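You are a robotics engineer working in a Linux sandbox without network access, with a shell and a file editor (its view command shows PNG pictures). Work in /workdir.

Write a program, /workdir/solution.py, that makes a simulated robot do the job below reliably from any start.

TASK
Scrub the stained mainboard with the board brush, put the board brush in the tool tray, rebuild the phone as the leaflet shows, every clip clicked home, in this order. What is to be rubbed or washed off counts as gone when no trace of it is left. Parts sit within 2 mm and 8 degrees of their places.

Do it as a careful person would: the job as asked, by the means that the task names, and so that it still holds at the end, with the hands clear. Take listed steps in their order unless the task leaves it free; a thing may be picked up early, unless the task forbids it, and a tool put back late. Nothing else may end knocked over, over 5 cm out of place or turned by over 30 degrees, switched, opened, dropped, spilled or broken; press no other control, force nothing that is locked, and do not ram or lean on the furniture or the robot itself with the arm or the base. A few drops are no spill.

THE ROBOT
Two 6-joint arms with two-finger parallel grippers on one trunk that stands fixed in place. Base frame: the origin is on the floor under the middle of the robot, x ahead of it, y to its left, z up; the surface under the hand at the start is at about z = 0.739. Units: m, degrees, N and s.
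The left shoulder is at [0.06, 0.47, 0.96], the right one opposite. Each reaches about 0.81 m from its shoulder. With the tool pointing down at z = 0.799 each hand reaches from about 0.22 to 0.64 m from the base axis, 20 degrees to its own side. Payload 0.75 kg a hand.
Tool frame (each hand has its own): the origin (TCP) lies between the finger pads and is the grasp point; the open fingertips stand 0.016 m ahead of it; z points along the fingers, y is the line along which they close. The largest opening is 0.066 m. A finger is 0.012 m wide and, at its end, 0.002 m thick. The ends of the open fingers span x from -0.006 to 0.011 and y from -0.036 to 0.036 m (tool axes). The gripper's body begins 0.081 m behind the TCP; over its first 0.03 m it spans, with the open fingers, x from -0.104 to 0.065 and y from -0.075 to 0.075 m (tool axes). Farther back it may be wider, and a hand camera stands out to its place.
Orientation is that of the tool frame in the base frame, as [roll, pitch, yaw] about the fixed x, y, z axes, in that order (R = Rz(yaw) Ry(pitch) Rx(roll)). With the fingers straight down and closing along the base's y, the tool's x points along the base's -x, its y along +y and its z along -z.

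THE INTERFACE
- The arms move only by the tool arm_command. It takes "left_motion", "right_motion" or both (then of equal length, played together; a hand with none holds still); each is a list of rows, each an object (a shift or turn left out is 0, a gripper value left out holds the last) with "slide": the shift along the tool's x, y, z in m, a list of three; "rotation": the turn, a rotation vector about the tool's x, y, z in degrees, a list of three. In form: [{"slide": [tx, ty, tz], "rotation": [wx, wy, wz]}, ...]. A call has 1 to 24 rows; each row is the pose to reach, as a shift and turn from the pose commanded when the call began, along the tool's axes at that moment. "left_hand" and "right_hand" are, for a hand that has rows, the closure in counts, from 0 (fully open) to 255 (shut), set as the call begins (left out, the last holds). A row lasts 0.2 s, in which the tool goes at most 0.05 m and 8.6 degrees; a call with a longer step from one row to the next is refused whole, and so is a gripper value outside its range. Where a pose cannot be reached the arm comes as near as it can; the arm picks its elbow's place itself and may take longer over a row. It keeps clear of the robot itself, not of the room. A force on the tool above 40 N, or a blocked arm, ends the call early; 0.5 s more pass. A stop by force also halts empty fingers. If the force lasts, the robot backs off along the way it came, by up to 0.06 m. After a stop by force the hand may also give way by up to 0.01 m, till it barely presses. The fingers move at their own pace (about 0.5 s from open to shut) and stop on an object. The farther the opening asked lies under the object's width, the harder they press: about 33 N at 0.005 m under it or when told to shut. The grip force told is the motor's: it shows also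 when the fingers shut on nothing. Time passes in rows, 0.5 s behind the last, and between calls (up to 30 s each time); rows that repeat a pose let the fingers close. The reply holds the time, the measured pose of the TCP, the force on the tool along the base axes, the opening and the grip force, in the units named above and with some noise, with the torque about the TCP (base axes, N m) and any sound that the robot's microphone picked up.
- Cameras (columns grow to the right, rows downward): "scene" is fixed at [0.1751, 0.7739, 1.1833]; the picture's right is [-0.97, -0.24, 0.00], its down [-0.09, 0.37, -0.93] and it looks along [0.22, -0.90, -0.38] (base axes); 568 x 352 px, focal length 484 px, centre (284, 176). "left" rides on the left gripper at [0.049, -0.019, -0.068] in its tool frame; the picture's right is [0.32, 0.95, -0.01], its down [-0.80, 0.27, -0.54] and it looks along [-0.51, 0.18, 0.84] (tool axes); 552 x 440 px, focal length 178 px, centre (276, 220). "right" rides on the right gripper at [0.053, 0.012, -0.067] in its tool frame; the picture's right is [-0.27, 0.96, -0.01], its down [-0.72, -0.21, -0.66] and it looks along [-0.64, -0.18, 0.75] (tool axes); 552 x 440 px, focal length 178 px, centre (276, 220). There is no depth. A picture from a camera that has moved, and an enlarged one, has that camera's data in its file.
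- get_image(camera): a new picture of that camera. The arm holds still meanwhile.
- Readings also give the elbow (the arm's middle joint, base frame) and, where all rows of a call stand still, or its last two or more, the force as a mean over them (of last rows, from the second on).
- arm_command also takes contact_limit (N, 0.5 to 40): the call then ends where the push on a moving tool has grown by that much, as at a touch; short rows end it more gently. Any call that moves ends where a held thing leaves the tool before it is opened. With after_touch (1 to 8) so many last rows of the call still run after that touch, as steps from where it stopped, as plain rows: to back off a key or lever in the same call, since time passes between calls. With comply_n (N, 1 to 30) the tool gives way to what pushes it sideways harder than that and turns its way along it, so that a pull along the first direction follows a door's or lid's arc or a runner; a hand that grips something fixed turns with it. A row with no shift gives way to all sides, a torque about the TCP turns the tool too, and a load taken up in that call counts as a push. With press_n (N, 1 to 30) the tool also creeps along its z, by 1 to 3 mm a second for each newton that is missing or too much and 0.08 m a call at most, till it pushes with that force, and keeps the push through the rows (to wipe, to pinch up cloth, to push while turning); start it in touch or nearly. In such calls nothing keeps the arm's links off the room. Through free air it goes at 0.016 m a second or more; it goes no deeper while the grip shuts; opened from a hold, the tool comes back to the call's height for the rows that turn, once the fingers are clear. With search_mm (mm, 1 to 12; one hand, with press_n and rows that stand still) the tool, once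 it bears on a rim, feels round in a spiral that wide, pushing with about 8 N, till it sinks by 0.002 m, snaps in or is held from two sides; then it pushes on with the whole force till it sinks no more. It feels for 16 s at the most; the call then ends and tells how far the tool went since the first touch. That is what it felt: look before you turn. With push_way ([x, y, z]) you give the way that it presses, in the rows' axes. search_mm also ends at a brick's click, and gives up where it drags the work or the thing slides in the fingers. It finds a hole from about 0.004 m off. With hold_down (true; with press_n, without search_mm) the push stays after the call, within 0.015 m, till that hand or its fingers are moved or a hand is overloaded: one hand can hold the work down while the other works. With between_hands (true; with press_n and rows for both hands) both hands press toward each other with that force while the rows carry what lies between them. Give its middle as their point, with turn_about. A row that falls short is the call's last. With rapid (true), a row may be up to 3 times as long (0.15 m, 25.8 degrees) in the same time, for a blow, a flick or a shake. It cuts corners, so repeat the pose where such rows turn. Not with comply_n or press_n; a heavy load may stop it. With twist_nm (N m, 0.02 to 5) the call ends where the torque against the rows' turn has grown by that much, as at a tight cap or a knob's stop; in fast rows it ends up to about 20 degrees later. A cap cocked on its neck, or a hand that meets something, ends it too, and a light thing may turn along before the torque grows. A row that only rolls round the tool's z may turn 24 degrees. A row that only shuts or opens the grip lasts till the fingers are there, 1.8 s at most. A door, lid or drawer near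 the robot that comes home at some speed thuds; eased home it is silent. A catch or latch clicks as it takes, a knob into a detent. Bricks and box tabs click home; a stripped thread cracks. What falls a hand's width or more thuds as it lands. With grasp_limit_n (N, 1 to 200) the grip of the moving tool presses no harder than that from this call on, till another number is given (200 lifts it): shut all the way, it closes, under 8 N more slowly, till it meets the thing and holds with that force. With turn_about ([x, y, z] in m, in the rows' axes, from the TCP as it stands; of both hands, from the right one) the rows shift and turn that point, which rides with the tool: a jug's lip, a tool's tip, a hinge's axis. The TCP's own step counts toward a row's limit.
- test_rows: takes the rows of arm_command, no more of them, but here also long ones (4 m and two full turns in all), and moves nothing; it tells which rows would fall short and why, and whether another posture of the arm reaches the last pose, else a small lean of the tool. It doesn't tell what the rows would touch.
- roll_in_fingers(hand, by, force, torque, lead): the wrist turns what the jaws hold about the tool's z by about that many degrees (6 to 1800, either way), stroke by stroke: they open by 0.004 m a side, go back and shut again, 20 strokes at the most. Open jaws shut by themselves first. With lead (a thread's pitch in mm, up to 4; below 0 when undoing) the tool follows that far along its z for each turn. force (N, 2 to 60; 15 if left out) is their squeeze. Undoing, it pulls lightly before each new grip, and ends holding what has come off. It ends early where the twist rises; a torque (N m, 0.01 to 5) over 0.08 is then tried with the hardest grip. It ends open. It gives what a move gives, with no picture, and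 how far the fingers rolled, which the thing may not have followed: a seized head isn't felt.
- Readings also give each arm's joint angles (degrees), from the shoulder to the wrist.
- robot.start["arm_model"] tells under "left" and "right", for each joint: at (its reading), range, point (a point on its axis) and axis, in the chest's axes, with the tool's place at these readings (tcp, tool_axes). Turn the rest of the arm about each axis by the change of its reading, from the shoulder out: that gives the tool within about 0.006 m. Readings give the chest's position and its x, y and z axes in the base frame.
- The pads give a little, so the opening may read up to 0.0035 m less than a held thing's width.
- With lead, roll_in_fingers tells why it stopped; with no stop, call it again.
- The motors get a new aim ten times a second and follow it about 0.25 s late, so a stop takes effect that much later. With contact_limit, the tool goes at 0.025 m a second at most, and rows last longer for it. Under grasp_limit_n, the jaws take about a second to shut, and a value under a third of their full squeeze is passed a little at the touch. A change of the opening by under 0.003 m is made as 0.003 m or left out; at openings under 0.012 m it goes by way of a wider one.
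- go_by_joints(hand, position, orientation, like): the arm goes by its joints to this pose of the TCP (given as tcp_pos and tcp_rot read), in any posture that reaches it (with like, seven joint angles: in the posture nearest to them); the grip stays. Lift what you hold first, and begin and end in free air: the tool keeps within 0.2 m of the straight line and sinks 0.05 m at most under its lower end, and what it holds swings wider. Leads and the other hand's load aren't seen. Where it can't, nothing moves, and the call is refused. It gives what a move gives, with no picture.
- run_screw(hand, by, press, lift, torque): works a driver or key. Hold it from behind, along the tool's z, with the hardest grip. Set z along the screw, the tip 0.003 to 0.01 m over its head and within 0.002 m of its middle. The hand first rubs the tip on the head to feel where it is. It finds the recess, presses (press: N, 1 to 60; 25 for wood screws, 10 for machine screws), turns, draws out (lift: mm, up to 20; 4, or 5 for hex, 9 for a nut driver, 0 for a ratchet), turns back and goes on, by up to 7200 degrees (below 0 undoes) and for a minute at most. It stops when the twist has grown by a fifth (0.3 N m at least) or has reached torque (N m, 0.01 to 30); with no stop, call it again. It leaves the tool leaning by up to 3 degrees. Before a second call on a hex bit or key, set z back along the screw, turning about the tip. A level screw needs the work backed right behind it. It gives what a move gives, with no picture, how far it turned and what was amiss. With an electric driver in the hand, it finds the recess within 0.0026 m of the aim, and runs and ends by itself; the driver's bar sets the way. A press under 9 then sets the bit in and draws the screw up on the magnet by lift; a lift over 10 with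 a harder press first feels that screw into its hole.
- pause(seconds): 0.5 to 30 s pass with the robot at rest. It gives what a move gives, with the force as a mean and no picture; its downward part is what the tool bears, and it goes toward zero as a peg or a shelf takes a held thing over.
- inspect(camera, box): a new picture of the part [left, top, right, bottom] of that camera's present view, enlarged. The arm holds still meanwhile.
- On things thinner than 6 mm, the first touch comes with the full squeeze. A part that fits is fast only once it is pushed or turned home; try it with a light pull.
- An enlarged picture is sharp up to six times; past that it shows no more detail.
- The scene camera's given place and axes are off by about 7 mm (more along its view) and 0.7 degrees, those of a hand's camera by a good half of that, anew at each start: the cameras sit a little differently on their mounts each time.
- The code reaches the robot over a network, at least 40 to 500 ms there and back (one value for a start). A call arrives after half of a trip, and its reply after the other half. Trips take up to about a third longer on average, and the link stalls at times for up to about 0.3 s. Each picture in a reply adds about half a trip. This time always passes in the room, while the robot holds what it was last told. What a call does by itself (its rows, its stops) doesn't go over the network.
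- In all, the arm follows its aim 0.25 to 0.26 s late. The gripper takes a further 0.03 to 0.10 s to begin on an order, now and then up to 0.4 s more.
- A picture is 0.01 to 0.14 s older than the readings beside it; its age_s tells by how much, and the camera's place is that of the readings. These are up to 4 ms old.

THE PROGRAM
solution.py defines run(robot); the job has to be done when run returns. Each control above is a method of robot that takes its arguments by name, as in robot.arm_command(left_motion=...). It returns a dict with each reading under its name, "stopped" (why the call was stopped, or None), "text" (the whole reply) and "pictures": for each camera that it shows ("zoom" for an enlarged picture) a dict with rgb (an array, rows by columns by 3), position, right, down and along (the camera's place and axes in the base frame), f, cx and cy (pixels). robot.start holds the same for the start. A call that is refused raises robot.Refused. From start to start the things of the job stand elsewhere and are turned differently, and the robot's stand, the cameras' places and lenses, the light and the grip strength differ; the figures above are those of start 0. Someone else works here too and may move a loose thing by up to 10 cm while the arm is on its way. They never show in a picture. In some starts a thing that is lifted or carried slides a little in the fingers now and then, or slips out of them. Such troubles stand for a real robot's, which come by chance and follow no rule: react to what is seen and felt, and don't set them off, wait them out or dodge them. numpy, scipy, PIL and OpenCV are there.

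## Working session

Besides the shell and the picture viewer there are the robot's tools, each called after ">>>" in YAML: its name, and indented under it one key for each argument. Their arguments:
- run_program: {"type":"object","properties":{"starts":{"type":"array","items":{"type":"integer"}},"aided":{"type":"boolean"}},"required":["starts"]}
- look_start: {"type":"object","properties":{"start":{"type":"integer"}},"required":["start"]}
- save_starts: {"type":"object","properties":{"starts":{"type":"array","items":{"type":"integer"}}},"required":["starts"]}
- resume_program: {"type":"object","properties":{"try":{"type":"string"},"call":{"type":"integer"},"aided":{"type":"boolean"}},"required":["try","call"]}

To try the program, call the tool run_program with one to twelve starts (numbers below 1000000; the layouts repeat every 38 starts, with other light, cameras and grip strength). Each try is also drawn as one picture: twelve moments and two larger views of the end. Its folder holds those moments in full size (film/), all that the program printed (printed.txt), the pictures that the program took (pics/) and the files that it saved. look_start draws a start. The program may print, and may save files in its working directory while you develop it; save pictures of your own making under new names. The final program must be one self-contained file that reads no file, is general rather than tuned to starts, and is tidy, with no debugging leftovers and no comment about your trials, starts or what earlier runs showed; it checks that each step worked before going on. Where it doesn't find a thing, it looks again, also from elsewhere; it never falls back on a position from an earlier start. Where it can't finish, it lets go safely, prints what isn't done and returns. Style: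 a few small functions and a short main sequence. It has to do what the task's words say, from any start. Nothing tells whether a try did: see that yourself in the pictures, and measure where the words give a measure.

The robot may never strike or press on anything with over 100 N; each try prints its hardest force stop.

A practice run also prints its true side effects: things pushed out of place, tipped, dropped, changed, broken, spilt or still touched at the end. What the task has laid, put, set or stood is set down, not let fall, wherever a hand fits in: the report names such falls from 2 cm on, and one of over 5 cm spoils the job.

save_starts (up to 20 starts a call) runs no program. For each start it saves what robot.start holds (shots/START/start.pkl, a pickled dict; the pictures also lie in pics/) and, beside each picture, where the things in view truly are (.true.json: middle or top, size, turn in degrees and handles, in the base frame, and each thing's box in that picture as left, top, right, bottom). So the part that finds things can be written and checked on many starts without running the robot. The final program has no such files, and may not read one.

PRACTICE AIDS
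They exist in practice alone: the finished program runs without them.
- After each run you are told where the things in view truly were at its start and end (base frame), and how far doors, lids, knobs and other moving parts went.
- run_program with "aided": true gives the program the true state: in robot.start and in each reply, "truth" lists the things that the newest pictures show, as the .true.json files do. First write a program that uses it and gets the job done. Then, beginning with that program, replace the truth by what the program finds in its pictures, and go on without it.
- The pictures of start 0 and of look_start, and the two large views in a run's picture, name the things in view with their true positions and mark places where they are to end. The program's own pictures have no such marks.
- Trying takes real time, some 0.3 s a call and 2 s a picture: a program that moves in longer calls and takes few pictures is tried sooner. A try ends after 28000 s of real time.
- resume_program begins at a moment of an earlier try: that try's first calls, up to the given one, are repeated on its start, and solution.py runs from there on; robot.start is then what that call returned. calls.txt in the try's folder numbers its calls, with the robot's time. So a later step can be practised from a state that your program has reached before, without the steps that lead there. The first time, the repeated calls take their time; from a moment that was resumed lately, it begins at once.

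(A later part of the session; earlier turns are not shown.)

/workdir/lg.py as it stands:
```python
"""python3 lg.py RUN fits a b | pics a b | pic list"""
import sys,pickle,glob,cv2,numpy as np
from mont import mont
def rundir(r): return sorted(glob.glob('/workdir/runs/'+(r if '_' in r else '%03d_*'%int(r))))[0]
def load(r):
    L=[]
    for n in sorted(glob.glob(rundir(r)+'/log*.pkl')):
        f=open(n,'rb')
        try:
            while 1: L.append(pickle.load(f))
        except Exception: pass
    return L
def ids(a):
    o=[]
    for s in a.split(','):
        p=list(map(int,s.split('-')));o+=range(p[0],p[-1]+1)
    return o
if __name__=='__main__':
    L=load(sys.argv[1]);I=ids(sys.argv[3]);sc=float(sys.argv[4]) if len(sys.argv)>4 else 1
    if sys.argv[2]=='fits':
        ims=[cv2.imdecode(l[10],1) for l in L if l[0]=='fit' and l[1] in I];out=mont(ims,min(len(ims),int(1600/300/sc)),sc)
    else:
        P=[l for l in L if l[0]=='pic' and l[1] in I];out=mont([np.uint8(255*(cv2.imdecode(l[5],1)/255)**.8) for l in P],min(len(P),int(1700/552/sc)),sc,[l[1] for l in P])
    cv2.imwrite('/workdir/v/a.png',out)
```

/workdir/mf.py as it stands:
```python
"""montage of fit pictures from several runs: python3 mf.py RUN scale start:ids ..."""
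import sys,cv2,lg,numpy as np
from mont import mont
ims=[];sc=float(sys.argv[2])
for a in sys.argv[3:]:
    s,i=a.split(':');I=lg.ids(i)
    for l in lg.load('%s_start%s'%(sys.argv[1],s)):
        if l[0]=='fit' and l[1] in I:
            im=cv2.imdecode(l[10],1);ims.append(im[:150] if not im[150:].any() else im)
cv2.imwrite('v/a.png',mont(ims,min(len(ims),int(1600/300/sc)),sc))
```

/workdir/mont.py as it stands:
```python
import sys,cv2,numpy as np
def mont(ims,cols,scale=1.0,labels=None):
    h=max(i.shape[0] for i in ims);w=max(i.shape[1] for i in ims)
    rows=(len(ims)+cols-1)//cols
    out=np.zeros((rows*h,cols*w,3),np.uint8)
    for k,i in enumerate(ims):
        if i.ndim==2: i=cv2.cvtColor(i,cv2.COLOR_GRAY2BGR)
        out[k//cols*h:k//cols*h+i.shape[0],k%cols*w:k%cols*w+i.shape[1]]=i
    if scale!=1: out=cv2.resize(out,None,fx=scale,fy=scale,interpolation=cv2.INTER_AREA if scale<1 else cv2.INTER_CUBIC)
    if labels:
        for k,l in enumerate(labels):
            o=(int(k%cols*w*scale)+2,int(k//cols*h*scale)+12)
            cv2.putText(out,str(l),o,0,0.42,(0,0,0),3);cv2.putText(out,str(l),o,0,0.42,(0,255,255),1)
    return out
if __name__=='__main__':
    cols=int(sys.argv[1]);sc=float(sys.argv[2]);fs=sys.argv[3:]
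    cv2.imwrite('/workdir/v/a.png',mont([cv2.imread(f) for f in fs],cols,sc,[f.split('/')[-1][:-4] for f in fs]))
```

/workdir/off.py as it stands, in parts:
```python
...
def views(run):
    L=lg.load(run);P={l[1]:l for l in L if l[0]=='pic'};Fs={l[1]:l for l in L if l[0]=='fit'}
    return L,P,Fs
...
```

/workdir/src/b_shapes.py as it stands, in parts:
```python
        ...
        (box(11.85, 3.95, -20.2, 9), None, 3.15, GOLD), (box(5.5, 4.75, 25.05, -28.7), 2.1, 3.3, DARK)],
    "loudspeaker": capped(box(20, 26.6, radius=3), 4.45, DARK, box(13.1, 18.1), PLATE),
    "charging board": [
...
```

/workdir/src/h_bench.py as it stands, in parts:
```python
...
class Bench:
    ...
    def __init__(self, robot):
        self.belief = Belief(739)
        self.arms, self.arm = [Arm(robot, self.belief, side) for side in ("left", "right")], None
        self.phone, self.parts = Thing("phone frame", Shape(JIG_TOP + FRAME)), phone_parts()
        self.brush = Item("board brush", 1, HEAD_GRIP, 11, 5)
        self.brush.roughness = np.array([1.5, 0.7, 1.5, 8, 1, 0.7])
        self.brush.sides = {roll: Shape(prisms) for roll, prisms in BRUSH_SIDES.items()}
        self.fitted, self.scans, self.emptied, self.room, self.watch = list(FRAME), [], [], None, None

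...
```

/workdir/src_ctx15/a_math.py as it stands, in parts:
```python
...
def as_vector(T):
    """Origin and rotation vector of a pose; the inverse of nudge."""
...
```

```bash
cd /workdir; W=170 ./sh.sh 043 171 2230 2525 "  load\|drag" | sed 's/phone frame/ph/; s/loudspeaker/ls/' | head -75; grep -n "FRAME = " -A12 src/b_shapes.py | cut -c1-170; grep -n "JIG_TOP = " -A3 src/b_shapes.py
```

```text
[2230] rose 20.0
[2232] fit 314 l ls held q 0.87 s 0.1 [0.13 0.02 0.06 -0.03 -0 0.03]
[2237] fit 315 l ph q 0.69 s 1.0 [-0.44 0.38 0.2 -0.14 0.05 0.07]
[2241] fit 316 l ph q 0.66 s 2.0 [0.26 0.07 -0.16 0.13 -0.02 -0.03]
[2245] fit 317 l ls held q 0.74 s 0.6 [0.28 0.03 0.03 -0.02 0 0.01]
[2245] fit 318 l ph q 0.65 s 1.3 [0.2 -0.14 -0.04 0.07 0.05 -0.05]
[2253] steer 8 from [-1.66 -1.65 -4.74 0.01 0.25 -0.33] to [-0.19 0.22 0.17 0.35 -0.39 0.16] q [43 61 50 -2 29 2.]
[2256] fit 319 l ls held q 0.68 s 0.2 [0.19 0.03 0.08 -0.03 -0.06 0.01]
[2256] fit 320 l ph q 0.63 s 0.6 [0.09 0.03 0.05 0.02 0.01 0.01]
[2256] hover [-0.64 0.17 6.94 0.25 -0.29 -0.2] [5.3 -4.7 -1.5]
[2272] steer 16 from [-0.65 0.15 -0.04 0.26 -0.28 0.2] to [-0.09 -0.01 0.35 0.1 0.33 0.18] q [43 61 51 -2 27 2.]
[2274] fit 321 l ls held q 0.81 s 2.6 [5.11 2.18 4.25 -0.13 -19.49 0.12]
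[2274] fit 322 l ph q 0.57 s 3.0 [0.2 0.51 -0.16 0.09 -0.03 0.29]
[2274] hover [3.51 2.78 10.09 -0.03 -19.17 -0.36] [12.8 -11.6 -3.1]
[2299] steer 25 from [3.4 2.91 -3.17 0.66 -19.16 0.35] to [1.1 2.42 1.7 0.57 -1.02 0.47] q [43 58 69 6 -6 -5.]
[2302] fit 323 l ls held q 0.87 s 3.2 [-11.47 -1.1 -4.21 -0.56 -2.54 -0.48]
[2302] fit 324 l ph q 0.84 s 2.2 [-0.48 0.52 0.06 0.08 0.11 -0.15]
[2302] hover [-8.45 1.99 0.89 0.14 -3.5 -0.77] [-0.7 0.5 1.]
[2310] fit 325 l ph q 0.52 s 11.7 [1.39 -1.02 -1.64 0.94 -0.29 0.41]
[2314] fit 326 l ph q 0.31 s 3.3 [0.84 1.16 1.27 0.13 -0.21 -0.08]
[2319] fit 327 l ph q 0.56 s 7.3 [0 1.53 2.53 0.53 0.4 0.49]
[2319] MISFIT 328 ls q 0.76 c 0.00 [1 -3 4.1 -1.1 0.1 -2.5] [62.8 16.2 9 -3.] tilt 1
[2326] fit 329 r ph q 0.51 s 11.5 [-1.26 1.88 4.2 1.81 -0.77 -0.57]
[2330] fit 330 r ph q 0.74 s 8.5 [3.81 -3.98 8.7 0.48 0.3 0.45]
[2336] steer 5 from [0.78 -1.65 -1.23 0.15 -0.46 -0.32] to [0.25 0.27 0.8 0.52 -0.36 -0.02] q [40 60 51 8 35 -10.]
[2338] touch right [1.41 0.83 2.66] height 2.55
[2345] fit 331 r ph q 0.49 s 20.4 [-1.19 7.06 2.45 3.81 0.71 -0.05]
[2349] fit 332 r ph q 0.33 s 4.1 [-0.25 3.95 4.2 0.56 0.38 -0.]
[2353] fit 333 r ph q 0.33 s 5.0 [-0.83 6.01 1.01 0.44 0.07 -2.24]
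[2353] MISFIT 334 ls q 0.74 c 0.00 [-0.3 2.5 4.8 -0.6 -0.1 -0.5] [62.4 21.2 9 -1.] tilt 0
[2357] fit 335 r ph q 0.54 s 20.0 [-1.47 6.2 4 3.94 -0.54 -1.04]
[2361] fit 336 r ph q 0.65 s 7.9 [1.89 0.15 9.25 0.84 -0.13 -0.91]
[2366] steer 4 from [1 -1.11 1.43 0.14 -0.57 -0.09] to [-0.15 0.57 0.1 0.2 -0.26 0.08] q [40 61 47 11 37 -14.]
[2373] steer 5 from [-1.28 1.01 -5.49 0.28 0.2 0.04] to [-0.02 0.86 0.45 -0.01 0.44 0.32] q [40 61 49 11 35 -14.]
[2378] steer 3 from [-3.19 0.97 -7.42 0.11 1.24 0.27] to [-0.03 0.9 0.12 -0.57 0.37 0.08] q [39 61 48 12 35 -15.]
[2391] steer 11 from [-2.29 1.55 -6.08 -0.46 0.97 0.08] to [-0.06 0.73 -0.36 -1.32 -0.67 -0.7] q [39 62 46 14 38 -16.]
[2393] touch right [2.86 1.26 3.72] height 3.43
[2400] fit 337 r ph q 0.42 s 12.6 [-1.16 8.84 0.75 2.3 1.49 -0.37]
[2404] fit 338 r ph q 0.22 s 3.5 [-0.25 5.63 2.64 0.39 0.44 -0.35]
[2408] fit 339 r ph q 0.51 s 11.6 [-1.83 6.08 5.41 2.43 -0 -1.84]
[2408] MISFIT 340 ls q 0.77 c 0.00 [-0.6 1.5 5 -0.8 0 -6.7] [62.3 19.7 9 -7.] tilt 1
[2412] fit 341 r ph q 0.51 s 11.4 [3.06 5.13 8.37 1.92 1.27 0.89]
[2416] fit 342 r ph q 0.36 s 2.9 [-0.69 3.49 2.32 0.17 0.55 0.06]
[2422] steer 5 from [-1.26 -3.78 -2.68 0.13 0.09 -0.43] to [-0.24 -0.04 -0.09 1.99 -0.37 0.52] q [41 62 46 1 37 0.]
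[2426] steer 2 from [-2.9 0.47 -11.05 2.11 0.21 0.54] to [-0.18 -0.18 -0.79 2.01 0.42 0.48] q [41 61 48 1 35 0.]
[2430] steer 2 from [-2.93 0.13 -8.85 2.1 1.23 0.46] to [-0.26 0.17 -0.64 1.58 0.38 1.01] q [41 61 48 1 35 1.]
[2436] steer 4 from [-2.88 0.51 -9.51 1.8 1.34 0.96] to [-0.69 -0.34 -0.73 1.82 0.63 0.77] q [42 61 48 1 35 1.]
[2443] steer 5 from [-2.38 0.06 -10.17 2.03 1.39 0.68] to [0.6 -0.44 -0.81 2.03 0.6 0.63] q [42 61 49 1 35 1.]
[2449] steer 4 from [-3.48 0.5 -11.46 2.35 1.52 0.61] to [-0.44 0.17 -1.06 2.02 0.77 1.1] q [42 61 48 0 35 2.]
[2451] touch right [2.85 2.84 5.99] height 5.70
[2457] fit 343 r ph q 0.26 s 5.1 [0.18 0.91 0.92 0.43 -0.37 1.51]
[2461] fit 344 r ph q 0.23 s 1.7 [0.18 -0.02 -0.31 -0.03 0.18 0.53]
[2465] fit 345 r ph q 0.34 s 10.2 [-1.31 6.87 -0.07 1.47 -0.63 -1.6]
[2465] MISFIT 346 ls q 0.75 c 0.00 [0.3 2.6 2.6 -1.8 -0.5 0.1] [63.3 23.2 10 0.] tilt 1
[2469] fit 347 r ph q 0.30 s 8.0 [-0.68 4.38 1.77 1.21 0.17 0.48]
[2473] fit 348 r ph q 0.36 s 4.5 [-0.17 3.83 0.99 0.22 0.02 0.19]
[2479] steer 5 from [0.54 -2.26 -3.29 0.18 -0.25 -0.47] to [0.07 0.12 0.76 0.71 0.03 0.59] q [39 60 53 15 28 -18.]
[2483] steer 2 from [-2.43 -0.77 -6.61 0.73 0.47 0.42] to [-0.46 0.02 -0.54 1.35 -0.6 0.08] q [40 60 52 14 29 -17.]
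[2487] steer 2 from [-2.94 0 -5.76 1.21 -0.17 0.21] to [-0.26 -0.36 0.42 1.28 -1 0.38] q [40 60 51 13 30 -17.]
[2489] touch right [1.5 1.52 4.45] height 4.37
[2495] fit 349 r ph q 0.33 s 11.3 [0.81 3.34 0.96 1.86 -0.94 0.03]
[2499] fit 350 r ph q 0.27 s 2.8 [0.57 1.03 0.05 0.1 0.22 1.09]
[2503] fit 351 r ph q 0.43 s 8.0 [-0.56 7.19 -2.97 -0.33 -0.56 -1.37]
[2503] MISFIT 352 ls q 0.78 c 0.00 [0.1 -0.2 1.5 -2.2 -0.7 -0.4] [62.7 25.4 10 0.] tilt 1
[2507] fit 353 r ph q 0.32 s 4.8 [-0.1 1.86 1.07 0.6 0.17 1.21]
[2511] fit 354 r ph q 0.35 s 4.0 [-0.59 1.94 -1.02 0.2 0.22 1.59]
[2514] steer 2 from [2.22 -2.96 -1.47 0.03 -0.27 -0.32] to [-0.05 0.35 -0.36 0.47 0.57 0.24] q [39 63 45 13 37 -17.]
[2516] touch right [1.83 1.01 5.33] height 5.18
[2521] press [50 36 -1.] [-0.25 -0.17 -0.86] 7:-0.2/11 12:-0.4/16 17:-0.5/22 22:-0.8/27 27:-0.9/34
172:FRAME = (
173-    [(box(147, 65, radius=3.5), None, FLOOR, GREY), ([box(152, 70, radius=6), box(147, 65, radius=3.5)], None, 8.8, DARK),
174-     (rect(-52, -32, -22, 6), None, FLOOR + .02, ORANGE),
175-     (rect(-20, 46, -19, -9), None, FLOOR + .02, WHITE), (rect(-20, 46, 17, 27), None, FLOOR + .02, WHITE)]
176-    + [([box(length + 2, width + 2, x, y), box(length, width, x, y)], FLOOR, FLOOR + 1.8, 35)
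177-       for length, width, x, y in ((14, 14, -63.5, 22), (12, 12, -48, 22), (9, 9, -67, 6.5),
178-                                   (8.5, 15, -67, -8), (11, 11, -67, -24))]
179-    + [(rect(*rib), FLOOR, FLOOR + 2.4, 35)
180-       for rib in ((-60.3, -59.3, -32.5, 12.8), (-25.55, -24.55, -25, 32.5), (51, 52, -25, 32.5),
181-                   (-25, 51, -25, -24), (52, 73.5, 3.5, 4.5))])
182-
183-
184-def camera(width, body, barrel, height, lens, colour):
168:JIG_TOP = [(box(193.3, 109.3, radius=1), None, -0.1, 70)] + [prism for corner in rect(-1, 1, -1, 1) for prism in (
169-    (disc(5.9, 89, 47) * corner, None, 0.9, PLATE),
170-    (polygon(61, 36, 77, 36, 77, 20, 82, 20, 82, 41, 61, 41) * corner, -0.1, 6.5, COPPER))]
171-
```

```bash
cd /workdir; timeout 100 python3 lg.py 043_start171 fits 319 321 323 324 325 327 330 331; python3 - <<'E'
import lg
L=lg.load('043_start171')
for l in L:
    if l[0]=='fit' and len(l)>15 and l[1] in (302,359,364,370,375,380): print(l[1],l[15])
E
```

```text
302 {'name': 'phone frame', 'centre': [0.513, 0.02, 0.764], 'size': [0.152, 0.07, 0.009], 'yaw': -41.0, 'tilt': 0, 'foot_top_z': [0.759, 0.768]}
359 {'name': 'phone frame', 'centre': [0.513, 0.019, 0.764], 'size': [0.152, 0.07, 0.009], 'yaw': -41.0, 'tilt': 0, 'foot_top_z': [0.759, 0.768]}
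364 {'name': 'phone frame', 'centre': [0.513, 0.019, 0.764], 'size': [0.152, 0.07, 0.009], 'yaw': -41.0, 'tilt': 0, 'foot_top_z': [0.759, 0.768]}Traceback (most recent call last):
  File "/workdir/lg.py", line 21, in <module>
    ims=[cv2.imdecode(l[10],1) for l in L if l[0]=='fit' and l[1] in I];out=mont(ims,min(len(ims),int(1600/300/sc)),sc)
                                                                            ~~~~^^^^^^^^^^^^^^^^^^^^^^^^^^^^^^^^^^^^^^^
  File "/workdir/mont.py", line 4, in mont
    rows=(len(ims)+cols-1)//cols
         ~~~~~~~~~~~~~~~~~^^~~~~
ZeroDivisionError: integer division or modulo by zero
```

View /workdir/v/a.png

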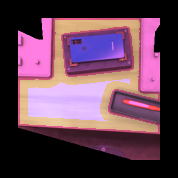

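```bash
cd /workdir; sed -n 15,22p lg.py; cat > t67.py <<'E'
from off import *
L,P,F=views('043_start171')
for k in (300,315,320,322,324,325,326,327,329,330,331,332,333,335,337,341,347):
    if k not in F: continue
    f=F[k]
    if f[2]!='phone frame': continue
    p=P[f[3][-1]];print(k,p[6][0],np.round(p[7]),'%.1f'%p[11],np.round(p[12],1),np.round(as_vector(p[8]@f[5]),1))
E
timeout 100 python3 t67.py | sed 's/  */ /g'; timeout 100 python3 mf.py 043 1 171:319,321,323,324,325,327,330,331
```

```text
    for s in a.split(','):
        p=list(map(int,s.split('-')));o+=range(p[0],p[-1]+1)
    return o
if __name__=='__main__':
    L=load(sys.argv[1]);I=ids(sys.argv[3]);sc=float(sys.argv[4]) if len(sys.argv)>4 else 1
    if sys.argv[2]=='fits':
        ims=[cv2.imdecode(l[10],1) for l in L if l[0]=='fit' and l[1] in I];out=mont(ims,min(len(ims),int(1600/300/sc)),sc)
    else:
300 l [41. 61. 39. -1. 68. 0.] 739.0 [-0.1 0. -0.2 0.5 -0.2 0. 0.1 0.1 0.2 1.1 -2.4 1.3 1.9 -0.7 0.9 -0.3 0.2 0.1] [515. 15.5 759.3 0. 0. -41.5]
315 l [41. 69. 30. 1. 41. -2.] 739.0 [-0.1 0. -0.1 0.5 -0.2 -0. 0.1 0.1 0.2 1.3 -3.1 1. 1.9 -0.7 0.9 -0.3 0.2 0.1] [515. 15.4 759.3 0. 0. -41.5]
320 l [43. 61. 50. -2. 29. 2.] 739.0 [-0.1 0. -0.1 0.5 -0.3 0. 0.1 0.1 0.2 1.2 -3.3 1. 1.9 -0.7 0.9 -0.3 0.2 0.1] [515.1 15.4 759.2 0. 0. -41.4]
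322 l [43. 61. 51. -2. 27. 2.] 739.0 [-0.1 0. -0.1 0.5 -0.3 0. 0.1 0.1 0.2 1.2 -3.2 1. 1.9 -0.7 0.9 -0.3 0.2 0.1] [515.2 15.4 759.2 0. 0. -41.4]
324 l [43. 58. 69. 6. -6. -5.] 738.9 [-0.1 0. -0.1 0.5 -0.3 0.1 0.1 0.1 0.2 1.2 -3.2 1.1 1.9 -0.7 0.9 -0.3 0.2 0.1] [515.4 15.5 759.2 0. 0. -41.1]
325 l [ 44. 43. 75. -2. 32. -98.] 739.1 [-0.1 -0. -0.1 0.5 -0.3 0.2 0.1 0.2 0.2 1. -3.4 0.6 1.9 -0.7 0.9 -0.3 0.2 0.1] [515.4 15.7 759.3 0. 0. -41.2]
326 l [46. 61. 42. -3. 42. 4.] 739.1 [-0.1 -0. -0.1 0.5 -0.3 0.2 0.1 0.2 0.2 1. -3.4 0.6 1.9 -0.7 0.9 -0.3 0.2 0.1] [515.4 15.7 759.3 0. 0. -41.2]
327 l [39. 65. 31. 2. 54. 96.] 739.1 [-0.1 -0. -0.1 0.5 -0.3 0.2 0.1 0.2 0.2 1. -3.4 0.6 1.9 -0.7 0.9 -0.3 0.2 0.1] [515.4 15.7 759.3 0. 0. -41.2]
329 r [42. 65. 36. 6. 43. -6.] 739.1 [ 0.7 0.2 -0.1 -3.5 0.3 1.3 0.3 -0.2 0.1 -0.4 0.8 0. -1.1 1.9 -2.8 0.1 -0.2 -0.1] [515.4 15.7 759.3 0. 0. -41.2]
330 r [ 36. 68. 31. 11. 46. -14.] 739.1 [ 0.7 0.2 -0.1 -3.5 0.3 1.3 0.3 -0.2 0.1 -0.4 0.8 0. -1.1 1.9 -2.8 0.1 -0.2 -0.1] [515.4 15.7 759.3 0. 0. -41.2]
331 r [ 44. 66. 31. 2. 53. -97.] 739.1 [ 0.7 0.2 -0.1 -3.5 0.3 1.3 0.3 -0.2 0.1 -0.4 0.8 0. -1.1 1.9 -2.8 0.1 -0.2 -0.1] [515.4 15.7 759.3 0. 0. -41.2]
332 r [35. 59. 43. 7. 47. -9.] 739.1 [ 0.7 0.2 -0.1 -3.5 0.3 1.3 0.3 -0.2 0.1 -0.4 0.8 0. -1.1 1.9 -2.8 0.1 -0.2 -0.1] [515.4 15.7 759.3 0. 0. -41.2]
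333 r [41. 36. 89. 4. 25. 98.] 739.1 [ 0.7 0.2 -0.1 -3.5 0.3 1.3 0.3 -0.2 0.1 -0.4 0.8 0. -1.1 1.9 -2.8 0.1 -0.2 -0.1] [515.4 15.7 759.3 0. 0. -41.2]
335 r [42. 68. 31. 7. 45. -8.] 739.1 [ 0.7 0.2 -0.1 -3.5 0.3 1.3 0.3 -0.2 0.1 -0.4 0.8 0. -1.1 1.9 -2.8 0.1 -0.2 -0.1] [515.4 15.7 759.3 0. 0. -41.2]
337 r [ 44. 64. 33. 2. 53. -97.] 739.1 [ 0.7 0.2 -0.1 -3.5 0.3 1.3 0.3 -0.2 0.1 -0.4 0.8 0. -1.1 1.9 -2.8 0.1 -0.2 -0.1] [515.4 15.7 759.3 0. 0. -41.2]
341 r [43. 68. 32. 2. 45. 1.] 739.1 [ 0.7 0.2 -0.1 -3.5 0.3 1.3 0.3 -0.2 0.1 -0.4 0.8 0. -1.1 1.9 -2.8 0.1 -0.2 -0.1] [515.4 15.7 759.3 0. 0. -41.2]
347 r [ 42. 64. 42. 11. 35. -12.] 739.0 [ 0.7 0.2 -0.1 -4. 0.4 1. 0.3 -0.2 0.1 -1.9 -0.1 -1. -1.1 1.9 -2.8 0.1 -0.1 -0.1] [516.2 16.1 759.2 0. 0. -40.8]
```

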